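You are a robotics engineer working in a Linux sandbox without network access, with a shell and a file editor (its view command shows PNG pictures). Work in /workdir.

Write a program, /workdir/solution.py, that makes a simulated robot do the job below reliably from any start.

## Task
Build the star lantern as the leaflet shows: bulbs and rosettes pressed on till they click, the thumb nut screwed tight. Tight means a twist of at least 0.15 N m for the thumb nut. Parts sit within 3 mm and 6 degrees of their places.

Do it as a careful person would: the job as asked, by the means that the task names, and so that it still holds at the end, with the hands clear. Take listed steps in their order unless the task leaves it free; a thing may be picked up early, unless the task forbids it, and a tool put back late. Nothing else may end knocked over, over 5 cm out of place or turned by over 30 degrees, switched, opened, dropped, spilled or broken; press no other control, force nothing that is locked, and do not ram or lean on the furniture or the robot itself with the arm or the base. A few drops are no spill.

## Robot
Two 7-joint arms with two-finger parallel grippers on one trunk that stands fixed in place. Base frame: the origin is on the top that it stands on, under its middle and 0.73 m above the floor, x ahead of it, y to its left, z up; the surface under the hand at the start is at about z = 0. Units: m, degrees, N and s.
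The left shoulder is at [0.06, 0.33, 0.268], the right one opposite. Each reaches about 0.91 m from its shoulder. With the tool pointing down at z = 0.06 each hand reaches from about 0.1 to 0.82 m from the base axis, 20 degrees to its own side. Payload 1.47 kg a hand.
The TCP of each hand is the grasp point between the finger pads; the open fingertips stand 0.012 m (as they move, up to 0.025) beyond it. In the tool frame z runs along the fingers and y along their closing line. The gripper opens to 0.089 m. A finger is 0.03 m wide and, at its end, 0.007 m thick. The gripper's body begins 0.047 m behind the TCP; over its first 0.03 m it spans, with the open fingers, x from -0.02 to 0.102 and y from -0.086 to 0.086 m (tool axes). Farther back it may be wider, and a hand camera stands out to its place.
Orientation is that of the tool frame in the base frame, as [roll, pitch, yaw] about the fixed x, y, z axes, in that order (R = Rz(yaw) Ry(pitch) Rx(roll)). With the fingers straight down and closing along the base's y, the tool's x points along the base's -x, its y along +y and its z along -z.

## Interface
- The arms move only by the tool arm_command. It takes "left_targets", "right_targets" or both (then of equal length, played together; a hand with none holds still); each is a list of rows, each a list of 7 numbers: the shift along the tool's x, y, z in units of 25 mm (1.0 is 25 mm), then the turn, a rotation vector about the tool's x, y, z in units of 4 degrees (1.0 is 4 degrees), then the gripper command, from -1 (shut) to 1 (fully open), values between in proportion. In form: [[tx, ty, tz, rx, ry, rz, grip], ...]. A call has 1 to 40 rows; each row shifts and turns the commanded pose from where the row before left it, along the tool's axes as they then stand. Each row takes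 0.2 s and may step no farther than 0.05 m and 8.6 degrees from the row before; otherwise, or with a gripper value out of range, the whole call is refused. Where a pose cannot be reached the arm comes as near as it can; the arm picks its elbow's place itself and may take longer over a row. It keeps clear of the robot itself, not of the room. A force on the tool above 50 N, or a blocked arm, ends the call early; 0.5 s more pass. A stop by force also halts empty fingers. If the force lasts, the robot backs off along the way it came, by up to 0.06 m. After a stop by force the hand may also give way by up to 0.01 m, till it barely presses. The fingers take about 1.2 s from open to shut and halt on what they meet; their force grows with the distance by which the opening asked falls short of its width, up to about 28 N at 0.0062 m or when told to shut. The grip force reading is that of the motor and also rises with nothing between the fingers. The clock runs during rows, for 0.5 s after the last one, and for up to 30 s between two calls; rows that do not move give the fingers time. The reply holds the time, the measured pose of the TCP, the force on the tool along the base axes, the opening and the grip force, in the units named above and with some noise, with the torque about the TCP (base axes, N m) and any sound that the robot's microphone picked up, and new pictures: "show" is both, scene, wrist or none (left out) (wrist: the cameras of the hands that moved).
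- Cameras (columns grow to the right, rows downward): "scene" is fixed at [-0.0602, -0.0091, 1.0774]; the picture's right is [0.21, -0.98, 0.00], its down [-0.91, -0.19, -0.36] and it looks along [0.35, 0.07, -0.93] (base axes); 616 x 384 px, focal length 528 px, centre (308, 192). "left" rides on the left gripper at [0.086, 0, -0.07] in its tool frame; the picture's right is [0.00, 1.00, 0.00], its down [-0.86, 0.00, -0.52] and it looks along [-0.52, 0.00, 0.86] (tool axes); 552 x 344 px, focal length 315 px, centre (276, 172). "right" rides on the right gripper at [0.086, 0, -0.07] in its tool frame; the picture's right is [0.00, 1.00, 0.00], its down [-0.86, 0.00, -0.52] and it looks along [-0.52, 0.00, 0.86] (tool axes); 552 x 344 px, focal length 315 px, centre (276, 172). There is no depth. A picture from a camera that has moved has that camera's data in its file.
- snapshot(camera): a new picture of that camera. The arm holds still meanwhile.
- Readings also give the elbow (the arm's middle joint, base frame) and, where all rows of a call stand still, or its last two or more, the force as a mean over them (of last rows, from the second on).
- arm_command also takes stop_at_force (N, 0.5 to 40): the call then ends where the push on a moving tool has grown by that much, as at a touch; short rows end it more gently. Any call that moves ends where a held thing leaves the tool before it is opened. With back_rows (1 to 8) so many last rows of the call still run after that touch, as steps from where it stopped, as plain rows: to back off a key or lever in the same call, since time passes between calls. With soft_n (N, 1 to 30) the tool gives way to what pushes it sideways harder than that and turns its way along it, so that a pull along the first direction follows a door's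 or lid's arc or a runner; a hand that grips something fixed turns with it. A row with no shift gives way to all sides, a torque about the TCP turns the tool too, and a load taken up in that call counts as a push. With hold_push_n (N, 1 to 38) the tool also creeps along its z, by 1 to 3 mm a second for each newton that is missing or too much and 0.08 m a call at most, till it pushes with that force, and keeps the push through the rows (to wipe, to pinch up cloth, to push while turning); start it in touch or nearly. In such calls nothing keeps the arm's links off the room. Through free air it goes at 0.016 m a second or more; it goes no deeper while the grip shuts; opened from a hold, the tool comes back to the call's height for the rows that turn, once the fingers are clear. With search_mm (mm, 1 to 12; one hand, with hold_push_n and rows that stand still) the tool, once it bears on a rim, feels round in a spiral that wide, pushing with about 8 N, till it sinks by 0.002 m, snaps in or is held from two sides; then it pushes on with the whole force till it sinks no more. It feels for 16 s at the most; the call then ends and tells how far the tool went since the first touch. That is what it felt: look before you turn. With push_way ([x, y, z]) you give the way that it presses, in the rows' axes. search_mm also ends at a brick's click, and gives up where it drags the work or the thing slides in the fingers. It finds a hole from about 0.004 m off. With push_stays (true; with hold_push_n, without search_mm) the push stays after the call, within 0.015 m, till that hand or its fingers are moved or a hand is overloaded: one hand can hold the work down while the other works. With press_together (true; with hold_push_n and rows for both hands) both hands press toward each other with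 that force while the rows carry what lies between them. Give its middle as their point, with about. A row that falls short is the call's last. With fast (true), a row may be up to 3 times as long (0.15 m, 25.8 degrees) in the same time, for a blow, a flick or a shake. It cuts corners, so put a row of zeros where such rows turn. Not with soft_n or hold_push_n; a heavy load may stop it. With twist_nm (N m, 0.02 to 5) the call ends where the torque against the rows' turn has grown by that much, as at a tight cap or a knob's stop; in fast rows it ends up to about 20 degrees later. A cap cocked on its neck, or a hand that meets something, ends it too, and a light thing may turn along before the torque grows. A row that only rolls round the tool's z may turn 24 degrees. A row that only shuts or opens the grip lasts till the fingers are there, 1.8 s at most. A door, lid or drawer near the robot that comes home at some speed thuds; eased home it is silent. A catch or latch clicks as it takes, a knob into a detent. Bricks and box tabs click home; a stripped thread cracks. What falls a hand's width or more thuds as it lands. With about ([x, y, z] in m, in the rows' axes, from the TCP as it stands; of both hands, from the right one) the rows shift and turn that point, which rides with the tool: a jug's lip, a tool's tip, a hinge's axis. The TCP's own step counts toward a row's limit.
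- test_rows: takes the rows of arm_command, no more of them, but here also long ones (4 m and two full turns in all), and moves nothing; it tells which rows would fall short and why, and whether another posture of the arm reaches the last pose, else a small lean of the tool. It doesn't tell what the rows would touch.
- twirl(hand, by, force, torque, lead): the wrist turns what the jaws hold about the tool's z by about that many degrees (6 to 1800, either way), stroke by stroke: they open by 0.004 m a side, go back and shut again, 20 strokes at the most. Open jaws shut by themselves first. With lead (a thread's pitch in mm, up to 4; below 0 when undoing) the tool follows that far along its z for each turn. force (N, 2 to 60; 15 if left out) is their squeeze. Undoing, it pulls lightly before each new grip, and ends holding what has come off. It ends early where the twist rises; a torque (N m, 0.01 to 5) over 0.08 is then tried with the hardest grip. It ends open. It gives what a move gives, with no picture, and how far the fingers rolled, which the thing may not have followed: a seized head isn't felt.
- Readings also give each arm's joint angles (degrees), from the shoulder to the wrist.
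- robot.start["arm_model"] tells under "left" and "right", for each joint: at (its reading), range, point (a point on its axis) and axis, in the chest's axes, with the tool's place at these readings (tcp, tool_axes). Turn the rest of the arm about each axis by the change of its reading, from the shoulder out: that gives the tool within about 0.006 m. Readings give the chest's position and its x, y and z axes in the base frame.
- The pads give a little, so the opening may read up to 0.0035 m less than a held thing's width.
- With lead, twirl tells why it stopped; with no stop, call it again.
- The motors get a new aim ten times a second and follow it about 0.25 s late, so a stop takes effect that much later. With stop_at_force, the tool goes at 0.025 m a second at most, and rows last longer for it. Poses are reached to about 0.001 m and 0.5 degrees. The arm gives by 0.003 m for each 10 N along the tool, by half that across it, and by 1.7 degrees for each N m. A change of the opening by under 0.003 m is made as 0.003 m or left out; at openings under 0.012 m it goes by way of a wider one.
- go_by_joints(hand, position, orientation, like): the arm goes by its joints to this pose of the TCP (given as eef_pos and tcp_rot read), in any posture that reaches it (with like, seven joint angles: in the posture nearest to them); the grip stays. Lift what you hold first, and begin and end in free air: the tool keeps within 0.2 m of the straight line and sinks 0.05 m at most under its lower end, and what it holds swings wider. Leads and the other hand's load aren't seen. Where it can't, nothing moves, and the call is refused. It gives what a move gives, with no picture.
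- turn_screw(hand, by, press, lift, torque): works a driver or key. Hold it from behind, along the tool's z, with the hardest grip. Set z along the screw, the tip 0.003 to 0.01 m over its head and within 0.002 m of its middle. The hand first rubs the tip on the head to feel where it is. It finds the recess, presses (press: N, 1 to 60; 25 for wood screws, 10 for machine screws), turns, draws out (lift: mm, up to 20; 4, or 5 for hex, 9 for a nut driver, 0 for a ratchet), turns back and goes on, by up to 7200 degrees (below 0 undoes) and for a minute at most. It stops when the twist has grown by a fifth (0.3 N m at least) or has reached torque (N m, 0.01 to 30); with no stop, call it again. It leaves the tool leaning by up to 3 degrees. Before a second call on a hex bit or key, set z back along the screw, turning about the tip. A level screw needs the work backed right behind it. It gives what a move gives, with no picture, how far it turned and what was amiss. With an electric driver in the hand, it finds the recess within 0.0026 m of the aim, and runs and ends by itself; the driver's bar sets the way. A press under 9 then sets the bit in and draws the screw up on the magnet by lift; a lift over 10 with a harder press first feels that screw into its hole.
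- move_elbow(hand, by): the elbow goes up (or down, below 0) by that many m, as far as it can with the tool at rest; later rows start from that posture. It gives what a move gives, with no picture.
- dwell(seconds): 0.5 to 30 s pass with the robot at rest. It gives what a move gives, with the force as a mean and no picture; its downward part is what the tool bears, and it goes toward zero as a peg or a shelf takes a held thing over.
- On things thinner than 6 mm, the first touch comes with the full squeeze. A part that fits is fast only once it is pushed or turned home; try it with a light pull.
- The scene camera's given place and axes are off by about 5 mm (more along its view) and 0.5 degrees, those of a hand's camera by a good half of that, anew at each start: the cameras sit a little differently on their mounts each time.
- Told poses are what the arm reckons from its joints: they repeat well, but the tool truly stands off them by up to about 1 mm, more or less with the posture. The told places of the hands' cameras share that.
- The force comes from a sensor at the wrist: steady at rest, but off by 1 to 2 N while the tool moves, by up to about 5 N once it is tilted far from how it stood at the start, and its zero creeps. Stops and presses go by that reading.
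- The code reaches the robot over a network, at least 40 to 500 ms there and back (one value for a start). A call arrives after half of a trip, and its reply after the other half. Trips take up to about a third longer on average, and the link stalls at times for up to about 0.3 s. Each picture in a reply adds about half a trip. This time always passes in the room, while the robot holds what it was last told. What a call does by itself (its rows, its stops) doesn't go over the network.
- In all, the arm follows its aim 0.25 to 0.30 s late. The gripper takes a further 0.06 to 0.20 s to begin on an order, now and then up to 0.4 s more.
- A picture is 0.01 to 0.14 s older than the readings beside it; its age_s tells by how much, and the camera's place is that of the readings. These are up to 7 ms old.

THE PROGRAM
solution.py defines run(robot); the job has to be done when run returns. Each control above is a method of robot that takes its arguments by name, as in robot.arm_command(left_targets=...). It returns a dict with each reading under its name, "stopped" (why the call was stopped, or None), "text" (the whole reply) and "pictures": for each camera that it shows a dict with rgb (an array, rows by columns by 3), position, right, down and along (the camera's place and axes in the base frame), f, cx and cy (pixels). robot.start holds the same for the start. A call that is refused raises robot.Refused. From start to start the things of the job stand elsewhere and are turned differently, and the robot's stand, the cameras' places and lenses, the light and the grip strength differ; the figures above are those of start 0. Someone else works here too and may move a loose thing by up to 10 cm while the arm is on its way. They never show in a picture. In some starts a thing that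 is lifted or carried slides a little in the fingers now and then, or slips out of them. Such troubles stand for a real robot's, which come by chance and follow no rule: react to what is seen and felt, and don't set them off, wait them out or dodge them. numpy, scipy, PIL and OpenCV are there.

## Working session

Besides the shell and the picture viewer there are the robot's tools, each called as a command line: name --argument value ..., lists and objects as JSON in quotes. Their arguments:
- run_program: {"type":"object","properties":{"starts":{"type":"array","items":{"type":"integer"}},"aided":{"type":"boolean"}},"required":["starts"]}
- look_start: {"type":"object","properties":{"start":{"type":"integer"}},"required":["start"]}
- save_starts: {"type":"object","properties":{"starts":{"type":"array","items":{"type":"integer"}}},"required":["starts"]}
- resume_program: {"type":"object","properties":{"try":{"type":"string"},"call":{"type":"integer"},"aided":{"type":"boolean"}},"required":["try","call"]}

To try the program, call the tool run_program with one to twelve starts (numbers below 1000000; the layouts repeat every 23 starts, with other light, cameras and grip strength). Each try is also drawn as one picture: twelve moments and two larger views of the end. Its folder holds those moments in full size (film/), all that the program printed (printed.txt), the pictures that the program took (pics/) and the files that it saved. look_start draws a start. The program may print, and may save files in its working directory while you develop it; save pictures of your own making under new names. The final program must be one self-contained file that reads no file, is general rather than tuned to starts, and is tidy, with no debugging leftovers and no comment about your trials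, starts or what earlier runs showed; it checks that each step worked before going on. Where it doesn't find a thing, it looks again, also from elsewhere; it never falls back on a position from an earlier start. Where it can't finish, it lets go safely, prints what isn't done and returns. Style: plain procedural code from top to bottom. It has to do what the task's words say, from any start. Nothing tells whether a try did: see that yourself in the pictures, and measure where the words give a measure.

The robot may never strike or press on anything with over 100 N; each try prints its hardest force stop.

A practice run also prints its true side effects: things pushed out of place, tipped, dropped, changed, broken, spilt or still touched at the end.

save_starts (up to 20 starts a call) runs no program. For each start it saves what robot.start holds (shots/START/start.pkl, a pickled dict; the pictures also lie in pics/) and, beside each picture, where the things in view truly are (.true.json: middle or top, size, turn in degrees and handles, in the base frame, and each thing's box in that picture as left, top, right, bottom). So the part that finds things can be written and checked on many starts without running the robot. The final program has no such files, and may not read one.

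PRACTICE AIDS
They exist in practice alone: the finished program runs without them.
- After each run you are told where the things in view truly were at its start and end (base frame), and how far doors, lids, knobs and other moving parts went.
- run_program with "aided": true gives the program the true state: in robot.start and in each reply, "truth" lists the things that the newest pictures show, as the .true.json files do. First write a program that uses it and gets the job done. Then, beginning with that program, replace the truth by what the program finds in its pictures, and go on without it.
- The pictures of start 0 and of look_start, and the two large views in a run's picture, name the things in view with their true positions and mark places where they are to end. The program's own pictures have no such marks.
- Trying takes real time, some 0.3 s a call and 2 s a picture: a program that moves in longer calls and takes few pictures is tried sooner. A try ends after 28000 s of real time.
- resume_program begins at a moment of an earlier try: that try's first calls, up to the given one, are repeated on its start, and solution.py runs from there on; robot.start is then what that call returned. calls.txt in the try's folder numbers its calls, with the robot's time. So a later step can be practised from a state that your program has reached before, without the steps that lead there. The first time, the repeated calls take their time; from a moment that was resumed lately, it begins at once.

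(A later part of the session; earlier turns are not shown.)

```bash
cd /workdir && cat src/3_vision.py
```

```text
# ---------------------------------------------------------------- pictures

def camera(view):
    """The camera's corrected place and axes (rows: right, down, along)."""
    fix = ARM[view['hand']]['camera fix']
    return view['place'] + fix[:3] @ view['axes'], Rot.from_rotvec(fix[3:], degrees=True).as_matrix() @ view['axes']


def project(view, points):
    place, axes = camera(view)
    seen = (points - place) @ axes.T
    return view['f'] * seen[..., :2] / np.maximum(seen[..., 2:], 0.01) + view['centre']


def on_plane(view, pixels, height):
    place, axes = camera(view)
    flat = (pixels - view['centre']) / view['f']
    rays = flat @ axes[:2] + axes[2]
    return place + rays * (height - place[2]) / np.minimum(rays[..., 2:], -0.01)


def sample(image, pixels, smooth=cv2.INTER_LINEAR):
    """The image's values at these pixels, 0 outside it."""
    grid = np.clip(pixels, -1e4, 1e4).astype(np.float32).reshape(-1, pixels.shape[-2], 2)
    return cv2.remap(image, grid, None, smooth).reshape(pixels.shape[:-1] + image.shape[2:])


def hull(pixels):
    return cv2.convexHull(np.asarray(pixels, np.float32))[:, 0]


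def paint(mask, pixels, value):
    cv2.fillConvexPoly(mask, np.round(hull(pixels)).astype(np.int32), value)


def make_view(hand, reply):
    """A hand camera's picture with its colour classes and the mask of what the fingers leave free."""
    picture = reply['pictures'][hand]
    axes = Rot.from_matrix([picture['right'], picture['down'], picture['along']]).as_matrix()
    view = dict(hand=hand, place=np.array(picture['position']), axes=axes, f=picture['f'],
                centre=np.array([picture['cx'], picture['cy']]) - 0.5)
    rgb = cv2.GaussianBlur(picture['rgb'].astype(np.float32), (0, 0), 0.7) + 1
    coarse = rgb[::4, ::4].reshape(-1, 3)
    tints = coarse / coarse.mean(1, keepdims=True)
    spread = np.ptp(tints, axis=1)
    view['rgb'] = rgb = rgb / np.median(tints[spread <= max(0.25, spread.min())], 0)
    view['grey'] = rgb.mean(2)
    hue, saturation, value = cv2.split(cv2.cvtColor(rgb, cv2.COLOR_RGB2HSV))
    vivid = saturation * value / (value + 10)
    view['green'] = np.float32((hue > 85) & (hue < 175) & (vivid > 0.2))
    view['dull green'] = np.float32((hue > 62) & (hue < 175) & (vivid > 0.09) & (value < 190))
    view['glass'] = np.float32((hue > 42) & (hue < 100) & (vivid > 0.1) & (vivid < 0.4)) * (1 - view['dull green'])
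    view['red'] = np.float32(((hue < 20) | (hue > 330)) & (vivid > 0.24))
    view['gold'] = np.float32((hue >= 20) & (hue < 68) & (vivid > 0.33))
    view['blue'] = np.float32((hue > 200) & (hue < 250) & (vivid > 0.45))
    view['coloured'] = view['green'] + view['red'] + view['gold']
    view['red'] = np.maximum(view['red'], view['gold'] * cv2.dilate(view['red'], np.ones((7, 7))))  # with its gold trim

    p, R = tool_pose(hand)
    half = reply[hand + '_width'] / 2
    tip = tip_length(2 * half)
    free = np.ones(hue.shape, np.float32)
    for side in (1, -1):
        for x, thick, end in ((0.0155, 0.0075, tip), (0.0155, 0.014, tip - 0.016), (0.019, 0.04, tip - 0.046)):
            box = np.array([(a, side * b, c) for a in (-x, x) for b in (half, half + thick) for c in (-0.05, end)])
            paint(free, project(view, p + box @ R.T), 0)
    view['free'] = cv2.erode(free, np.ones((5, 5)), borderValue=0)
    view['held'] = [(ARM[hand]['load']['kind'], load_pose(hand))] if ARM[hand]['load'] else []
    return view


def find_edges(view, colour, pixels, normals, reach):
    """Where, along each normal, a thing of this colour ends. Returns the edges, which were found and which are in sight."""
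    steps = np.arange(-reach - 2.5, reach + 2.6, 0.5)
    spots = pixels[:, None] + steps[:, None] * normals[:, None]
    rgb, free = sample(view['rgb'], spots, cv2.INTER_CUBIC), sample(view['free'], spots) > 0.99
    change = np.linalg.norm(rgb[:, 5:-3] - rgb[:, 3:-5], axis=2)
    if colour == 'white':
        grey, plain = rgb.mean(2), sample(view['coloured'], spots) < 0.1
        gate = (grey[:, :-8] > 1.15 * grey[:, 8:]) & plain[:, :-8] & plain[:, 8:]
    else:
        member = sample(view[colour], spots)
        gate = member[:, :-8] - member[:, 8:] > 0.4
    before, here, after = change[:, :-2], change[:, 1:-1], change[:, 2:]
    strength = here * ((gate & free[:, :-8] & free[:, 8:])[:, 1:-1] & (here >= before) & (here >= after))
    best = np.arange(len(pixels)), strength.argmax(1)
    bend = np.minimum(before[best] - 2 * here[best] + after[best], -1e-6)
    offset = steps[best[1] + 5] + np.clip(0.25 * (before[best] - after[best]) / bend, -0.5, 0.5)
    middle = len(steps) // 2
    return pixels + offset[:, None] * normals, strength[best] > 4, free[:, middle - 5] & free[:, middle + 5]


def image_normals(view, points, along, outward):
    """Unit normals in the picture for edges that run `along`, on their `outward` side."""
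    pixels = project(view, points)
    normals = (project(view, points + 1e-4 * along) - pixels)[:, ::-1] * [1, -1]
    normals /= np.linalg.norm(normals, axis=1, keepdims=True) + 1e-12
    return normals * np.sign(np.sum((project(view, points + 1e-4 * outward) - pixels) * normals, 1, keepdims=True))


def covered(view, frame, more=()):
    """The mask of what the held part, the parts on the frame and any more (kind, pose) hide, with a margin."""
    mask = np.zeros_like(view['free'])
    for kind, pose in [*[(kind, seat_pose(kind, number, frame)) for kind, number in SCENE['filled']], *view['held'], *more]:
        for piece in pieces(kind):
            paint(mask, project(view, placed(pose, piece)), 1)
    return cv2.dilate(mask, np.ones((7, 7)))


def outline(view, kind, pose):
    """The edges that the thing makes in this view, as (colour inside, points in its own axes, normals in the picture)."""
    R = turned(*pose[3:])
    if kind == 'frame':
        points, outward = frame_outline()
        world = placed(pose, points)
        normals = image_normals(view, world, np.cross(UP, outward) @ R.T, outward @ R.T)
        wall = np.sum((project(view, world - PLATE_TOP * UP) - project(view, world)) * normals, 1)
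        sharp = ((wall < 0.3) | (wall > 3.5)) & (sample(covered(view, pose), project(view, world)) == 0)
        return [('white', points[sharp], normals[sharp])]
    body = shape(kind)
    pixels = project(view, placed(pose, body))
    order = cv2.convexHull(pixels.astype(np.float32), returnPoints=False)[:, 0]
    following = np.roll(order, -1)
    sides = pixels[following] - pixels[order]
    lengths = np.linalg.norm(sides, axis=1)
    where = np.interp((np.arange(90) + 0.5) / 90, np.r_[0, lengths.cumsum()] / lengths.sum(), np.arange(len(order) + 1))
    i, share = where.astype(int), where[:, None] % 1
    points = body[order[i]] * (1 - share) + body[following[i]] * share
    normals = (sides / lengths[:, None])[i, ::-1] * [1, -1]
    if kind == 'bulb':
        radial = toward(np.arange(0, 360, 8))
        seam = KINDS[kind]['width'] / 2 * radial + SOCKET_LENGTH * UP
        sight = (camera(view)[0] - pose[:3]) @ R
        front = radial @ sight > 0.15 * np.linalg.norm(sight)
        across = image_normals(view, placed(pose, seam), np.cross(UP, radial) @ R.T, R[:, 2])
        socket, glass = points[:, 2] < SOCKET_LENGTH - 0.0005, points[:, 2] > SOCKET_LENGTH + 0.001
        groups = [('green', points[socket], normals[socket]), ('green', seam[front], across[front]),
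                  ('white', points[glass], normals[glass])]
        return [group for group in groups if len(group[1])]
    return [(KINDS[kind]['colour'], points, normals)]


def fit(views, kind, guess, doubt, reach=10, camera_doubt=None):
    """Fits a thing's outline to the pictures' edges; `doubt` tells how unsure each number of the guessed pose is.

    With `camera_doubt` the camera's correction is fitted too. Returns the pose and the share of the outline that fits.
    """
    arm = ARM[views[0]['hand']]
    x = np.zeros(6 if camera_doubt is None else 12)

    def misses(x, matches):
        if camera_doubt is not None:
            arm['camera fix'] = x[6:] * camera_doubt
        pose = guess + x[:6] * doubt
        return np.concatenate([np.sum((project(view, placed(pose, points)) - edges) * normals, 1)
                               for view, points, edges, normals in matches])

    def costs(x, matches, scale):
        miss = misses(x, matches)
        return np.r_[np.sign(miss) * np.sqrt(np.log1p((miss / scale) ** 2)) * scale, 0.7 * x]

    for span in (reach, reach, 5, 3, 2):
        matches, in_sight, pose = [], 0, guess + x[:6] * doubt
        for view in views:
            for colour, points, normals in outline(view, kind, pose):
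                edges, found, visible = find_edges(view, colour, project(view, placed(pose, points)), normals, span)
                matches.append((view, points[found], edges[found], normals[found]))
                in_sight += np.sum(visible | found)
        x = least_squares(costs, x, args=(matches, span / 4), max_nfev=15).x
    return guess + x[:6] * doubt, np.sum(np.abs(misses(x, matches)) < 1.2) / max(in_sight, 20)


def contrast(view, points, outward, step):
    """How much brighter the picture is just inside these edge points than just outside; 0 where they are hidden."""
    inside, outside = project(view, points - step * outward), project(view, points + step * outward)
    ratio = np.log((sample(view['grey'], inside) + 1) / (sample(view['grey'], outside) + 1))
    return np.clip(ratio, -0.35, 0.35) * (sample(view['free'], inside) * sample(view['free'], outside) > 0.99)


def find_frame(views):
    """The frame's pose from the view that shows it best, or None."""
    cell = 0.002
    radius = cell * np.hypot(*np.mgrid[-64:65, -64:65])
    ring, around = np.abs(radius - 0.110) < 0.004, np.abs(radius - 0.122) < 0.004
    template = np.float32(ring / ring.sum() - around / around.sum())
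    x, y = np.mgrid[0:0.8:cell, -0.55:0.55:cell]
    plane = np.stack([x, y, 0 * x + PLATE_TOP], -1)
    points, outward = frame_outline()
    eye = toward(np.arange(-90, 91, 15))
    angles = np.arange(0, 360, 1.5)
    turns = np.array([turned(a).T for a in angles])
    best, best_score = None, 0
    for view in views:
        pixels = project(view, plane)
        seen = sample(view['free'], pixels) > 0.99
        white = np.log(sample(view['rgb'].min(2), pixels) + 1)
        raised = np.clip(cv2.morphologyEx(np.where(seen, white, 6), cv2.MORPH_TOPHAT, np.ones((13, 13))), 0, 0.3) * seen
        response = cv2.filter2D(np.float32(raised), -1, template)
        centre = plane[np.unravel_index(response.argmax(), response.shape)] - PLATE_TOP * UP
        if response.max() < 0.08:
            continue
        spokes = np.abs(contrast(view, centre + points @ turns, outward @ turns, 0.003)).mean(1)
        hanger = centre + (0.012 * eye + [0.121, 0, PLATE_TOP]) @ turns
        hanger = np.max([contrast(v, hanger, eye @ turns, 0.004).mean(1) for v in views], 0)
        guess = np.array([*centre, angles[np.argmax(spokes + 0.2 * hanger)], 0, 0])
        pose, share = fit([view], 'frame', guess, np.array([0.01, 0.01, 0.003, 3, 0, 0]), reach=5)
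        if share > 0.35 and share * response.max() > best_score:
            best, best_score = pose, share * response.max()
    return best


def find_leaflet(views):
    """The pose of the middle of the leaflet's lower edge, its x axis pointing behind it, or None."""
    half, t = LEAFLET_WIDTH / 2, np.linspace(0.03, 0.97, 16)[:, None]
    rise, across = np.array([LEAFLET_LEAN, 0, LEAFLET_HEIGHT]), np.array([0., 1, 0])
    points = np.vstack([(2 * t - 1) * half * across, half * across + t * rise / 2, -half * across + t * rise / 2])
    outward = np.repeat([-rise / np.linalg.norm(rise), across, -across], len(t), 0)
    best, score = np.r_[SCENE['frame'][:2] + [0.2, 0], 0], 0
    for spans, counts, step in (((0.15, 0.25, 24), (26, 35, 17), 0.01), ((0.012, 0.016, 3), (9, 9, 9), 0.004)):
        grid = np.meshgrid(*[np.linspace(-s, s, n) for s, n in zip(spans, counts)])
        trials = best + np.stack(grid, -1).reshape(-1, 3)
        turns = Rot.from_euler('z', -trials[:, 2:], degrees=True).as_matrix()
        edges, normals = points @ turns + (trials * [1, 1, 0])[:, None], outward @ turns
        scores = sum(contrast(view, edges, normals, step).mean(1) for view in views)
        best, score = trials[scores.argmax()], scores.max()
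    return np.array([best[0], best[1], 0, best[2], 0, 0]) if score > 0.25 else None


def open_table(view):
    """The mask of where loose parts can be seen."""
    mask = view['free'].copy()
    section = ((-0.005, 0), (LEAFLET_DEPTH, 0), (LEAFLET_LEAN, LEAFLET_HEIGHT + 0.005))
    wedge = [(x, side * (LEAFLET_WIDTH / 2 + 0.003), z) for x, z in section for side in (1, -1)]
    paint(mask, project(view, placed(SCENE['leaflet'], wedge)), 0)
    return mask * (1 - covered(view, SCENE['frame']))


def middle_of(polygon):
    m = cv2.moments(polygon)
    return np.array([m['m10'], m['m01']]) / max(m['m00'], 1e-9)


def blobs(view, colour, table):
    """The convex outlines of this colour's patches that lie wholly in sight."""
    mask = cv2.morphologyEx(view[colour], cv2.MORPH_CLOSE, np.ones((3, 3)) if view['place'][2] > 0.3 else np.ones((7, 7)))
    contours, _ = cv2.findContours(np.uint8(mask * table), cv2.RETR_EXTERNAL, cv2.CHAIN_APPROX_NONE)
    inner = cv2.erode(table, np.ones((3, 3)), borderValue=0)
    whole = [c[:, 0] for c in contours if len(c) >= 8 and inner[c[:, 0, 1], c[:, 0, 0]].mean() > 0.85]
    return [hull(np.vstack([c + d for d in ((0.3, 0), (-0.3, 0), (0, 0.3), (0, -0.3))])) for c in whole]


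def match_blob(view, kind, blob):
    """The resting pose in which a part of this kind looks most like the blob, and how alike they are (0 to 1)."""
    body, centre, area = shape(kind), middle_of(blob), cv2.contourArea(blob)
    best, best_score = None, 0
    for yaw in range(0, 360, 6 if kind == 'star point' else 360):
        pose = np.array([0., 0, 0, yaw, 0, 0])
        middle = placed(pose, body).mean(0)
        spot = on_plane(view, centre, middle[2])
        pose[:3] += spot - middle
        pose[:3] += spot - on_plane(view, middle_of(hull(project(view, placed(pose, body)))), middle[2])
        drawn = hull(project(view, placed(pose, body)))
        if not 0.3 < area / max(cv2.contourArea(drawn), 1) < 2.5:
            break
        shared = min(cv2.intersectConvexConvex(drawn, blob)[0], area, cv2.contourArea(drawn))
        score = shared / (area + cv2.contourArea(drawn) - shared)
        if score > best_score:
            best, best_score = pose, score
    return best, best_score


def match_bulb(view, pixel, table):
    """The pose in which a drawn bulb, standing or lying, looks most like the picture near this pixel, and how alike they are."""
    spot, halves = on_plane(view, pixel, 0.008), list(zip(pieces('bulb'), ((-0.7, 0.7), (0.5, 0))))
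    cell = 0.0008 * view['f'] / ((spot - view['place']) @ view['axes'][2])
    grid = pixel + cell * np.stack(np.mgrid[-32:33, -32:33][::-1], -1)
    red, green, _ = np.moveaxis(np.log(sample(view['rgb'], grid) + 3), 2, 0)
    seen = sample(table, grid) > 0.99
    if seen.mean() < 0.7:
        return None, 0
    patch = np.dstack([np.clip(1.5 * (red - np.median(red[seen])), -0.7, 0.5) * seen, np.clip(1.5 * (green - red), -0.7, 0.7) * seen])
    radius = KINDS['bulb']['width'] / 2
    best, best_score = None, 0
    for rest in [(0, 0, 0, 0)] + [(radius, yaw, 90, 0) for yaw in range(0, 360, 12)]:
        pose = np.array([0, 0, *rest], float)
        pose[:2] = (spot - placed(pose, BULB_LENGTH / 2 * UP))[:2]
        glass_nearer = (view['place'] - spot) @ turned(*pose[3:])[:, 2] > 0
        drawn = np.zeros((45, 45, 2), np.float32)
        for half, shade in halves if glass_nearer else halves[::-1]:
            paint(drawn, (project(view, placed(pose, half)) - pixel) / cell + 22, shade)
        likeness = cv2.matchTemplate(patch, cv2.GaussianBlur(drawn, (0, 0), 1 + 0.6 / cell), cv2.TM_CCOEFF_NORMED)
        _, score, _, corner = cv2.minMaxLoc(likeness)
        if score > best_score:
            pose[:3] += on_plane(view, pixel + cell * (np.array(corner) - 10), 0.008) - spot
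            best, best_score = pose, score
    return best, best_score


def find_bulbs(view, table):
    """The bulbs in a view, looked for at green patches and at pale spots of their size."""
    size = view['f'] * KINDS['bulb']['width'] / view['place'][2]
    pale = cv2.morphologyEx(np.log(view['grey']), cv2.MORPH_TOPHAT, np.ones((int(2 * size), int(2 * size)))) > 0.25
    bulbs = []
    for mask, least, convincing in ((view['green'], 0.08, 0.7), (pale, 0.15, 0.82)):
        _, _, stats, middles = cv2.connectedComponentsWithStats(np.uint8(mask * table))
        for (_, _, width, height, area), pixel in zip(stats[1:], middles[1:]):
            if area > least * size ** 2 and max(width, height) < 2.2 * size and in_range(view, pixel):
                pose, score = match_bulb(view, pixel, table)
                if score > 0.5:
                    bulbs.append(dict(kind='bulb', pose=pose, score=score, sure=score > convincing))
    bulbs.sort(key=lambda bulb: -bulb['score'] - bulb['sure'])
    return [bulb for i, bulb in enumerate(bulbs) if all(apart(bulb['pose'], better['pose']) > 0.012 for better in bulbs[:i])]


def in_range(view, pixel):
    """Whether the table at this pixel is seen steeply enough to judge."""
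    return apart(on_plane(view, pixel, 0.01), view['place']) < view['place'][2] + 0.11


def find_parts(view):
    """The kit's parts in a view, as dicts, and other coloured things, as (x, y, radius)."""
    table, parts, others = open_table(view), [], []
    for colour in ('red', 'green', 'gold', 'blue'):
        for blob in blobs(view, colour, table):
            centre = on_plane(view, middle_of(blob), 0.01)
            radius = np.linalg.norm(on_plane(view, blob, 0.01) - centre, axis=1).max()
            if radius < (0.014 if colour == 'green' else 0.009):
                continue
            paint(table, blob, 0)
            kinds = [kind for kind in KINDS if kind != 'bulb' and KINDS[kind]['colour'] == colour]
            kind, pose, score = max([(kind, *match_blob(view, kind, blob)) for kind in kinds], key=lambda m: m[2], default=(0, 0, 0))
            if in_range(view, middle_of(blob)) and score > 0.72:
                parts.append(dict(kind=kind, pose=pose, score=score, sure=True))
            elif in_range(view, middle_of(blob)) and 0.016 < radius < 0.045:
                others.append((*centre[:2], radius))
    return parts + find_bulbs(view, table), others


def draw(canvas, body, top, top_in_front):
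    """Draws a part from its pieces' pixels: 1 where its coloured body shows and 2 where its top does."""
    for pixels, label in ((body, 1), (top, 2)) if top_in_front else ((top, 2), (body, 1)):
        paint(canvas, pixels, label)
    return canvas


def shows(view, kind, pose):
    """Whether the picture has the part's colour where an upright part in this pose would be seen."""
    drawn = draw(np.zeros_like(view['free']), *[project(view, placed(pose, piece)) for piece in pieces(kind)], kind == 'bulb')
    expected = (drawn == 1) * view['free']
    return np.sum(expected * view[KINDS[kind]['colour']]) >= 0.2 * expected.sum()


def unexplained(view):
    """The mask of where no known part is seen."""
    return open_table(view) * (1 - covered(view, SCENE['frame'], [(part['kind'], part['pose']) for part in SCENE['loose']]))


def colours(view, kind):
    """The masks of the colours that this kind's body and top have."""
    body, top = view[KINDS[kind]['colour']], view['glass'] if kind == 'bulb' else cv2.medianBlur(view['gold'], 5)
    return body * (1 - top) if kind == 'star point' else body, top


def stray_patches(view, kind):
    """The middles of the patches that have this kind's colours and about its size, and belong to no known part."""
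    body, top = colours(view, kind)
    mask = cv2.morphologyEx(cv2.medianBlur(np.maximum(body, top), 3), cv2.MORPH_CLOSE, np.ones((5, 5))) * unexplained(view)
    count, labels, stats, middles = cv2.connectedComponentsWithStats(np.uint8(mask))
    depths = (on_plane(view, middles, 0.015) - view['place']) @ view['axes'][2]
    sizes = stats[:, 4] * (depths / view['f']) ** 2 / cv2.contourArea(hull(shape(kind)[:, :2]))
    return [middles[i] for i in range(1, count) if 0.25 < sizes[i] < 3 and body[labels == i].mean() > 0.05 and in_range(view, middles[i])]


def locate_stray(views, kind, spot):
    """The point near this spot at which the lines of sight to a stray part meet, or None."""
    lines = []
    for view in views:
        near = [point for point in on_plane(view, np.reshape(stray_patches(view, kind), (-1, 2)), 0.015) if apart(point, spot) < 0.05]
        if near:
            point = min(near, key=lambda point: apart(point, spot))
            sight = point - camera(view)[0]
            lines.append((np.eye(3) - np.outer(sight, sight) / (sight @ sight), point))
    if len(lines) < 2:
        return None
    return np.linalg.lstsq(np.vstack([across for across, _ in lines]), np.hstack([across @ point for across, point in lines]), rcond=None)[0]


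def match_stray(views, kind, centre):
    """The pose, however it is tumbled, in which a part near this centre explains the pictures best, and how well (up to 1)."""
    body, top = pieces(kind)
    middle, size = 0.45 * shape(kind).max(0) * UP, np.ptp(shape(kind), axis=0).max()
    crops = []
    for view in views:
        pixel, cell = project(view, centre), size / 40 * view['f'] / ((centre - view['place']) @ view['axes'][2])
        grid = pixel + cell * np.stack(np.mgrid[-40:41, -40:41][::-1], -1)
        masks = np.array([sample(mask, grid) for mask in colours(view, kind)])
        crops.append((view, pixel, cell, (3 * masks - masks.max(0) - 1) * sample(unexplained(view), grid)))
    most = sum(np.maximum(rewards.max(0), 0).sum() for *_, rewards in crops)

    def mismatch(x, turn):
        R = (Rot.from_rotvec(x[3:]) * turn).as_matrix()
        foot, reward = centre + x[:3] * size / 2 - R @ middle, 0
        points = foot + np.vstack([body, top]) @ R.T
        for view, pixel, cell, rewards in crops:
            pixels = (project(view, points) - pixel) / cell + 40
            in_front = (view['place'] - foot) @ R[:, 2] > KINDS[kind]['body']
            drawn = draw(np.zeros((81, 81), np.uint8), pixels[:len(body)], pixels[len(body):], in_front)
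            reward += rewards[0][drawn == 1].sum() + rewards[1][drawn == 2].sum()
        return 1 - reward / max(most, 1) + 15 * max(-0.001 - points[:, 2].min(), 0)

    turns = [Rot.from_euler('ZYZ', [yaw, lean, spin], degrees=True) for lean in range(0, 181, 18)
             for yaw in np.arange(0, 360, 20 / max(np.sin(np.radians(lean)), 0.01))
             for spin in range(0, 360, 24 if kind == 'star point' else 360)]
    turns.sort(key=lambda turn: mismatch(np.zeros(6), turn))
    options = dict(initial_simplex=0.2 * np.eye(7, 6) - 0.03, maxfev=300)
    best, turn = min([(minimize(mismatch, np.zeros(6), (turn,), 'Nelder-Mead', options=options), turn) for turn in turns[:8]],
                     key=lambda found: found[0].fun)
    turn = Rot.from_rotvec(best.x[3:]) * turn
    return np.r_[centre + best.x[:3] * size / 2 - turn.apply(middle), turn.as_euler('ZYX', degrees=True)], 1 - best.fun
```

```bash
cd /workdir && sed -n 1,330p src/4_job.py
```

```text
# ---------------------------------------------------------------- keeping track of the table

def look(hand):
    return make_view(hand, send(hand, np.zeros((1, 6)), show='wrist'))


def viewpoint(hand, place, heading, tilt, cost=0):
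    """A plan that puts the hand's camera at this place."""
    R = pointing(heading, tilt)
    return dict(hand=hand, opening=0.014, cost=cost, poses=[(np.array(place) - R @ CAMERA_AT, R)])


def look_at(spot, hands=SIDE, distance=0.3, heading=None, tilt=15):
    """A picture of a spot, from near the wished side if one is given. None if no hand gets there."""
    plans = []
    for hand in hands:
        for side in range(0, 360, 15):
            for lean in (tilt, tilt - 15, tilt + 15):
                sight = pointing(side, lean) @ [-0.36, 0, 0.93]
                cost = abs(lean - tilt) / 30 + (0 if heading is None else abs(wrap(side - heading)) / 40)
                plans.append(viewpoint(hand, spot - distance * sight, side, lean, cost))
    plan = begin(plans)
    return plan and look(plan['hand'])


def forget(part):
    SCENE['loose'] = [other for other in SCENE['loose'] if other is not part]


def notice(view):
    """Updates the list of loose parts: each sighting raises a part's credit, each empty place lowers it."""
    found, others = find_parts(view)
    found = [part for part in found if apart(part['pose'], SCENE['frame']) < 0.6]
    table = open_table(view)
    for part in SCENE['loose']:
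        twins = [new for new in found if new['kind'] == part['kind'] and apart(new['pose'], part['pose']) < 0.02]
        if twins:
            twin = min(twins, key=lambda new: apart(new['pose'], part['pose']))
            found = [new for new in found if new is not twin]
            part.update(pose=twin['pose'], credit=min(part['credit'] + twin['score'], 2), seen=view)
        elif sample(table, project(view, placed(part['pose'], 1.3 * shape(part['kind'])))).min() > 0.99:
            part['credit'] -= 0.4
    SCENE['loose'] = [part for part in SCENE['loose'] if part['credit'] > 0]
    SCENE['loose'] += [dict(kind=new['kind'], pose=new['pose'], credit=new['score'], seen=view, failed=[])
                       for new in found if new['sure']]
    SCENE['table'] += [tuple(part['pose'][:2]) for part in SCENE['loose'] if part['credit'] > 1 and part['seen'] is view]
    SCENE['table'] = [tuple(corner) for corner in hull(SCENE['table'] + [SCENE['leaflet'][:2]])]
    known = [part['pose'] for part in SCENE['loose']]
    others += [old for old in SCENE['others'] if sample(table, project(view, np.array([[*old[:2], 0.01]])))[0] < 0.99]
    SCENE['others'] = [thing for thing in others if apart(thing, SCENE['frame']) > FRAME_RADIUS + 0.02
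                       and all(apart(thing, pose) > 0.035 for pose in known)]


def look_again(part, hands):
    """Takes a wider look round a loose part's place, and forgets the part if it is not there."""
    view = look_at(part['pose'][:3], hands, 0.36, tilt=25)
    if view:
        notice(view)
        if part['seen'] is not view:
            forget(part)


def loose(kind):
    return [part for part in SCENE['loose'] if part['kind'] == kind]


def free_seats(kind):
    return [number for number in range(KINDS[kind]['count']) if (kind, number) not in SCENE['filled']]


def survey_views(shift=0):
    """Pictures from high above that together cover the table; `shift` varies their places."""
    views = []
    for hand, side in SIDE.items():
        for x, y, heading, tilt in ((0.36, 0.44, 25, 20), (0.52, 0.29, 0, 31), (0.42, 0.04, -20, 31), (0.22, 0.07, -30, 22)):
            place = np.array([x - 0.04 * shift, side * (y + 0.07 * shift), 0.5])
            if begin([viewpoint(hand, place, side * (heading + 50 * shift) + turn, tilt, abs(turn) / 20) for turn in (0, 20, -20)]):
                views.append(look(hand))
    return views


def calibrate(hand):
    """Finds how the hand's camera really sits, from pictures of the frame taken from all round."""
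    frame = SCENE['frame']
    outward = bearing(frame[:3] - ARM[hand]['points'][0])
    views = [look_at(frame[:3], [hand], distance, outward + turn, tilt) for turn, tilt, distance in
             ((135, 20, 0.3), (70, 0, 0.23), (0, 22, 0.29), (-70, 0, 0.29), (-135, 5, 0.23))]
    views = [view for view in views if view]
    if len(views) < 3:
        raise RuntimeError('the %s hand cannot see the frame from enough sides' % hand)
    pose, share = fit(views, 'frame', frame, np.array([0.01, 0.01, 0.002, 3, 0, 0]), camera_doubt=np.repeat([0.003, 0.4], 3))
    if share < 0.8:
        raise RuntimeError('the %s camera cannot be calibrated' % hand)
    SCENE['frame'] = pose


def get_bearings():
    """Finds the frame, the leaflet and the loose parts."""
    for hand in SIDE:
        rise(hand, 0.38)
    views = []
    for shift in (0, 1, -1):
        views += survey_views(shift)
        SCENE['frame'] = find_frame(views)
        SCENE['leaflet'] = None if SCENE['frame'] is None else find_leaflet(views)
        if SCENE['leaflet'] is not None:
            break
    else:
        raise RuntimeError('the frame and its leaflet are not to be seen')
    for hand in reversed(SIDE):
        calibrate(hand)
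    leaflet = find_leaflet(views)
    SCENE['leaflet'] = SCENE['leaflet'] if leaflet is None else leaflet
    for view in views:
        notice(view)


def track_frame(view):
    """Refreshes the frame's pose from a close picture. False if it is not where it was."""
    turn = 2 if view['place'][2] > 0.18 else 0.03  # from lower down, too little of it is seen to judge its turn
    pose, share = fit([view], 'frame', SCENE['frame'], np.array([0.004, 0.004, 0.0002, turn, 0, 0]))
    if share > 0.5:
        SCENE['frame'] = pose
    return share > 0.5


def refind_frame(hands):
    """Finds the frame again after it has been moved."""
    old = SCENE['frame']
    for heading in (None, 0, 120, -120):
        view = look_at(old[:3], hands, 0.42, heading, 25)
        pose = view and find_frame([view])
        if pose is not None:
            pose[3] = old[3] + wrap(5 * (pose[3] - old[3])) / 5
            SCENE['frame'] = pose
            notice(view)
            return
    raise RuntimeError('the frame is not to be found')


# ---------------------------------------------------------------- choosing how to hold and where to put

def has_direction(kind, pose):
    return kind == 'star point' or lying(pose)


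def approach(p, R):
    """The poses that lead to a grip: along the fingers to just over it, then straight down."""
    near = p + 0.027 * UP
    far = near - R[:, 2] * max(TRAVEL_HEIGHT - near[2], 0.02) / max(-R[2, 2], 0.4)
    return [(far, R), (near, R), (p, R)]


def grasp_plan(hand, kind, pose, heading, tilt, cost=0):
    """A plan to grip a resting part. Where the part has a direction, `heading` counts from that."""
    spec, own = KINDS[kind], has_direction(kind, pose)
    width = spec['width'] if not own or heading % 180 == 0 else BULB_LENGTH if kind == 'bulb' else FIN_LENGTH
    cost += own * (heading % 90 > 0) * (1 + abs(wrap(4 * heading)) / 40)
    side, tip = heading + own * pose[3], tip_length(width)
    if lying(pose) and heading == tilt == 0:  # the socket juts out beside the pads, so that the bulb can be stood on it
        R = pointing(side, -4)
        p = pose[:3] - R @ [-0.018, 0, tip - 0.0034]
    else:  # the more the fingers lean, the nearer to their lower corner they hold the part
        R, lower = pointing(side, tilt), -np.sign(tilt) * FINGER_WIDTH / 2
        foot = placed(pose, [spec['width'] / 2, 0, BULB_LENGTH / 2]) if lying(pose) else pose[:3]
        p = foot + spec['hold'] * UP + lower * max(0, 1 - abs(tilt) / 45) ** 2 * toward(side) - R @ [lower, 0, tip]
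    return dict(hand=hand, width=width, opening=width + TAKING_PLAY, cost=cost, heading=heading, tilt=tilt, pose=pose, poses=approach(p, R))


def seat_plans(hand, kind, numbers, heading, at):
    """Plans that take a part, held at `at` in the tool's axes, to these seats."""
    plans = []
    for number in numbers:
        seat = seat_pose(kind, number)
        for side in [heading] if kind == 'star point' else range(0, 360, 9):
            R = pointing(seat[3] + side)
            p = seat[:3] - R @ at
            cost = 2 * SCENE['missed'].count((kind, number, side // 90))
            plans.append(dict(hand=hand, opening=KINDS[kind]['width'] + LEAVING_PLAY, cost=cost, number=number, side=side,
                              heading=heading, poses=[(np.r_[p[:2], TRAVEL_HEIGHT], R), (p, R)]))
    return plans


def direct_holds(kind, pose):
    """The hands and headings with which an upright grip gets the part on with the job."""
    if lying(pose):
        return [(hand, 0) for hand in SIDE]
    at = (KINDS[kind]['hold'] + tip_length(KINDS[kind]['width'])) * UP
    headings = (0, 180) if kind == 'star point' else (0,)
    plans = ranked([plan for hand in SIDE for heading in headings for plan in seat_plans(hand, kind, free_seats(kind), heading, at)])
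    turns = (0,) if kind == 'star point' else range(0, 360, 15)
    return sorted({(plan['hand'], plan['heading'] + turn) for plan in plans for turn in turns})


def free_spots(kind):
    """Bare places of the table among the kit's things, well spread, the roomiest first."""
    x, y = np.mgrid[0.12:0.6:0.015, -0.4:0.41:0.015]
    spots = np.stack([x.ravel(), y.ravel(), 0 * x.ravel()], 1)
    standing = np.vstack([posts(), [*SCENE['frame'][:2], FRAME_RADIUS, 0], [*placed(SCENE['frame'], [0.121, 0, 0])[:2], 0.012, 0]])
    room = (np.linalg.norm(spots[:, None, :2] - standing[:, :2], axis=2) - standing[:, 2]).min(1)
    room = np.minimum(room, (SCENE['leaflet'][:3] - spots) @ toward(SCENE['leaflet'][3]))
    table = hull(SCENE['table'])
    size, chosen = np.linalg.norm(shape(kind)[:, :2], axis=1).max(), []
    for i in np.argsort(-room):
        on_table = cv2.pointPolygonTest(table, tuple(spots[i, :2]), True) > 0.01
        if on_table and room[i] > max(0.03, size + 0.005) and all(apart(spots[i], spot) > 0.04 for spot in chosen):
            chosen.append(spots[i])
    return chosen[:16]


def resting_tilts(kind, at, axes, width):
    """The tool's tilts for setting down a part that is held so, their costs, and the TCP's heights as it touches; best first.

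    Upright is best, and on its side next. The fingers' corners must not touch first.
    """
    tilts = np.r_[-35:61:5, 62, 68]
    ups = toward(tilts)[:, [1, 2, 0]] * [1, 1, -1]
    points = (np.vstack(pieces(kind)) @ axes.T + at) @ ups.T
    corners = np.array([(x * FINGER_WIDTH / 2, 0, tip_length(width)) for x in (1, -1)]) @ ups.T
    lean = np.degrees(np.arccos(np.clip(ups @ axes[:, 2], -1, 1)))
    rights_itself = 29 if kind == 'bulb' else 35
    costs = np.minimum(lean, rights_itself + np.abs(lean - 90) + 360 * (points.mean(0) - points.min(0))) / 12
    costs += np.abs(tilts) / 300 + 10 * (corners.min(0) < points.min(0) + 0.0005)
    order = np.argsort(costs)
    return tilts[order], costs[order], -points.min(0)[order]


def pinches(kind):
    """The ways in which the jaws can close on a part, as (middle, closing line, width) in the part's axes."""
    spec = KINDS[kind]
    if kind == 'star point':
        fin, (x, y) = (spec['top'] - 0.004) * UP, spec['corners'][1]
        ways = [(fin, toward(90), spec['width']), (fin, toward(0), FIN_LENGTH), ([x, 0, 0.005], toward(90), 2 * y)]
        ways += [([x, side * (y - 0.004), spec['body'] / 2], UP, spec['body']) for side in (1, -1)]
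    else:
        ways = [(max(0.007, spec['body'] / 2) * UP, toward(angle), spec['width']) for angle in range(0, 180, 15)]
        ways += [(BULB_LENGTH / 2 * UP, UP, BULB_LENGTH)] * (kind == 'bulb')
    return [(middle, sign * line, width) for middle, line, width in ways for sign in (1, -1)]


def stray_plans(kind, pose, tried):
    """Plans to grip a part in any pose, on the table or on the frame. Tool axes that were `tried` cost more."""
    axes, plans = turned(*pose[3:]), []
    solids = [ConvexHull(piece).equations for piece in pieces(kind) if np.ptp(piece[:, 2]) > 0]
    for middle, line, width in pinches(kind):
        across, opening = axes @ line, width + TAKING_PLAY
        ahead = toward(bearing(across) + 90)
        fingers = np.array([(x, side * y, tip_length(width) - z) for x in np.linspace(-0.5, 0.5, 7) * FINGER_WIDTH for side in (1, -1)
                            for y in np.linspace(width / 2 + 0.002, opening / 2 + 0.007, 3) for z in (0, 0.005, 0.015)])
        for tilt in (0, 20, -20, 35, -35, 45, 60) if abs(across[2]) < 0.75 else ():
            R = np.column_stack([ahead, across, np.cross(ahead, across)]) @ turned(0, tilt)
            choices = []
            for x, depth in [(x, depth) for x in np.linspace(-0.012, 0.012, 9) for depth in (0.001, 0.003, 0.006)]:
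                p = placed(pose, middle) - R @ [x, 0, tip_length(width) - depth]
                points = p + fingers @ R.T
                outside = [((points - pose[:3]) @ axes @ solid[:, :3].T + solid[:, 3]).max(1).min() for solid in solids]
                if min(*outside, (points[:, 2] - ground(points)).min()) > -0.0002:
                    firmness = min(depth, FINGER_WIDTH / 2 - abs(x))
                    ease = resting_tilts(kind, (pose[:3] - p) @ R, R.T @ axes, width)[1][0]
                    choices.append((ease * (1 if kind == 'bulb' else 3) + 0.004 / firmness + 10 * abs(x), tuple(p)))
            if choices:
                cost, p = min(choices)
                cost += abs(tilt) / 60 + 3 * abs(across[2]) + 2 * sum(abs(old[:, 1] @ across) > 0.9 for old in tried)
                plans += [dict(hand=hand, width=width, opening=opening, cost=cost, pose=pose, poses=approach(np.array(p), R)) for hand in SIDE]
    return plans


# ---------------------------------------------------------------- taking parts up and setting them down

def pick(part):
    """Looks at a loose part closely, grips it and lifts it. Returns the hand that holds it, or None."""
    kind, planned = part['kind'], part['pose']
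    direct = direct_holds(kind, planned)
    plan = begin([grasp_plan(hand, kind, planned, heading, tilt, abs(tilt) / 20 + 2 * part['failed'].count((hand, heading // 45, tilt))
                             + (0 if tilt == 0 and (hand, heading) in direct else 2.5))
                  for hand in SIDE for heading in range(0, 360, 90 if kind == 'star point' else 15)
                  for tilt in (0, 20, -20, 35, -35, 50, 62)], part)
    if plan is None:
        part['failed'].append(None)
        look_again(part, SIDE)
        return None
    hand, heading, tilt = plan['hand'], plan['heading'], plan['tilt']
    part['failed'].append((hand, heading // 45, tilt))
    views, doubt = [look(hand)], np.array([0.005, 0.005, 0.0002, 15, 0, 0])
    notice(views[0])
    pose, share = fit(views, kind, part['pose'], doubt, reach=5)
    if part['seen'] is not views[0] and share < 0.7:
        look_again(part, [hand])
        return None
    part['pose'] = pose
    plan = grasp_plan(hand, kind, pose, heading, tilt)
    if lying(pose) != lying(planned) or not ranked([plan], part):
        return None
    way_back = plan['poses'][1::-1]
    if glide(hand, *plan['poses'][1]):
        views.append(look(hand))
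        pose, share = fit(views, kind, pose, doubt, reach=5)
        if share > 0.35 and grip(hand, kind, grasp_plan(hand, kind, pose, heading, tilt)):
            forget(part)
    for p, R in way_back:
        glide(hand, p, R, step=0.015)
    return hand if holding(hand) else None


def grip(hand, kind, plan):
    """Goes down the last stretch and shuts the jaws. True if they hold the part."""
    p, R = plan['poses'][-1]
    glide(hand, p, R, step=0.004, stop_at_force=4)
    if np.linalg.norm(tool_pose(hand)[0] - p) > 0.004:
        return False
    if LINK['reply']['stopped']:
        glide(hand, tool_pose(hand)[0] + (tip_length(plan['width']) - tip_length(plan['opening']) + 0.0005) * UP)
    width = set_opening(hand, 0)
    if not KINDS[kind]['width'] - 0.003 < width < plan['width'] + 0.003:
        set_opening(hand, plan['opening'])
        return False
    (p, R), pose = tool_pose(hand), plan['pose']
    at = (pose[:3] - p) @ R
    at[1] = (pose[:3] - plan['poses'][-1][0]) @ plan['poses'][-1][1][:, 1]  # the jaws have centred it
    ARM[hand]['load'] = dict(plan, kind=kind, width=width, at=at, axes=R.T @ turned(*pose[3:]))
    return True


def let_go(hand, play=LEAVING_PLAY):
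    set_opening(hand, ARM[hand]['load']['width'] + play)
    ARM[hand]['load'] = None


def holding(hand):
```

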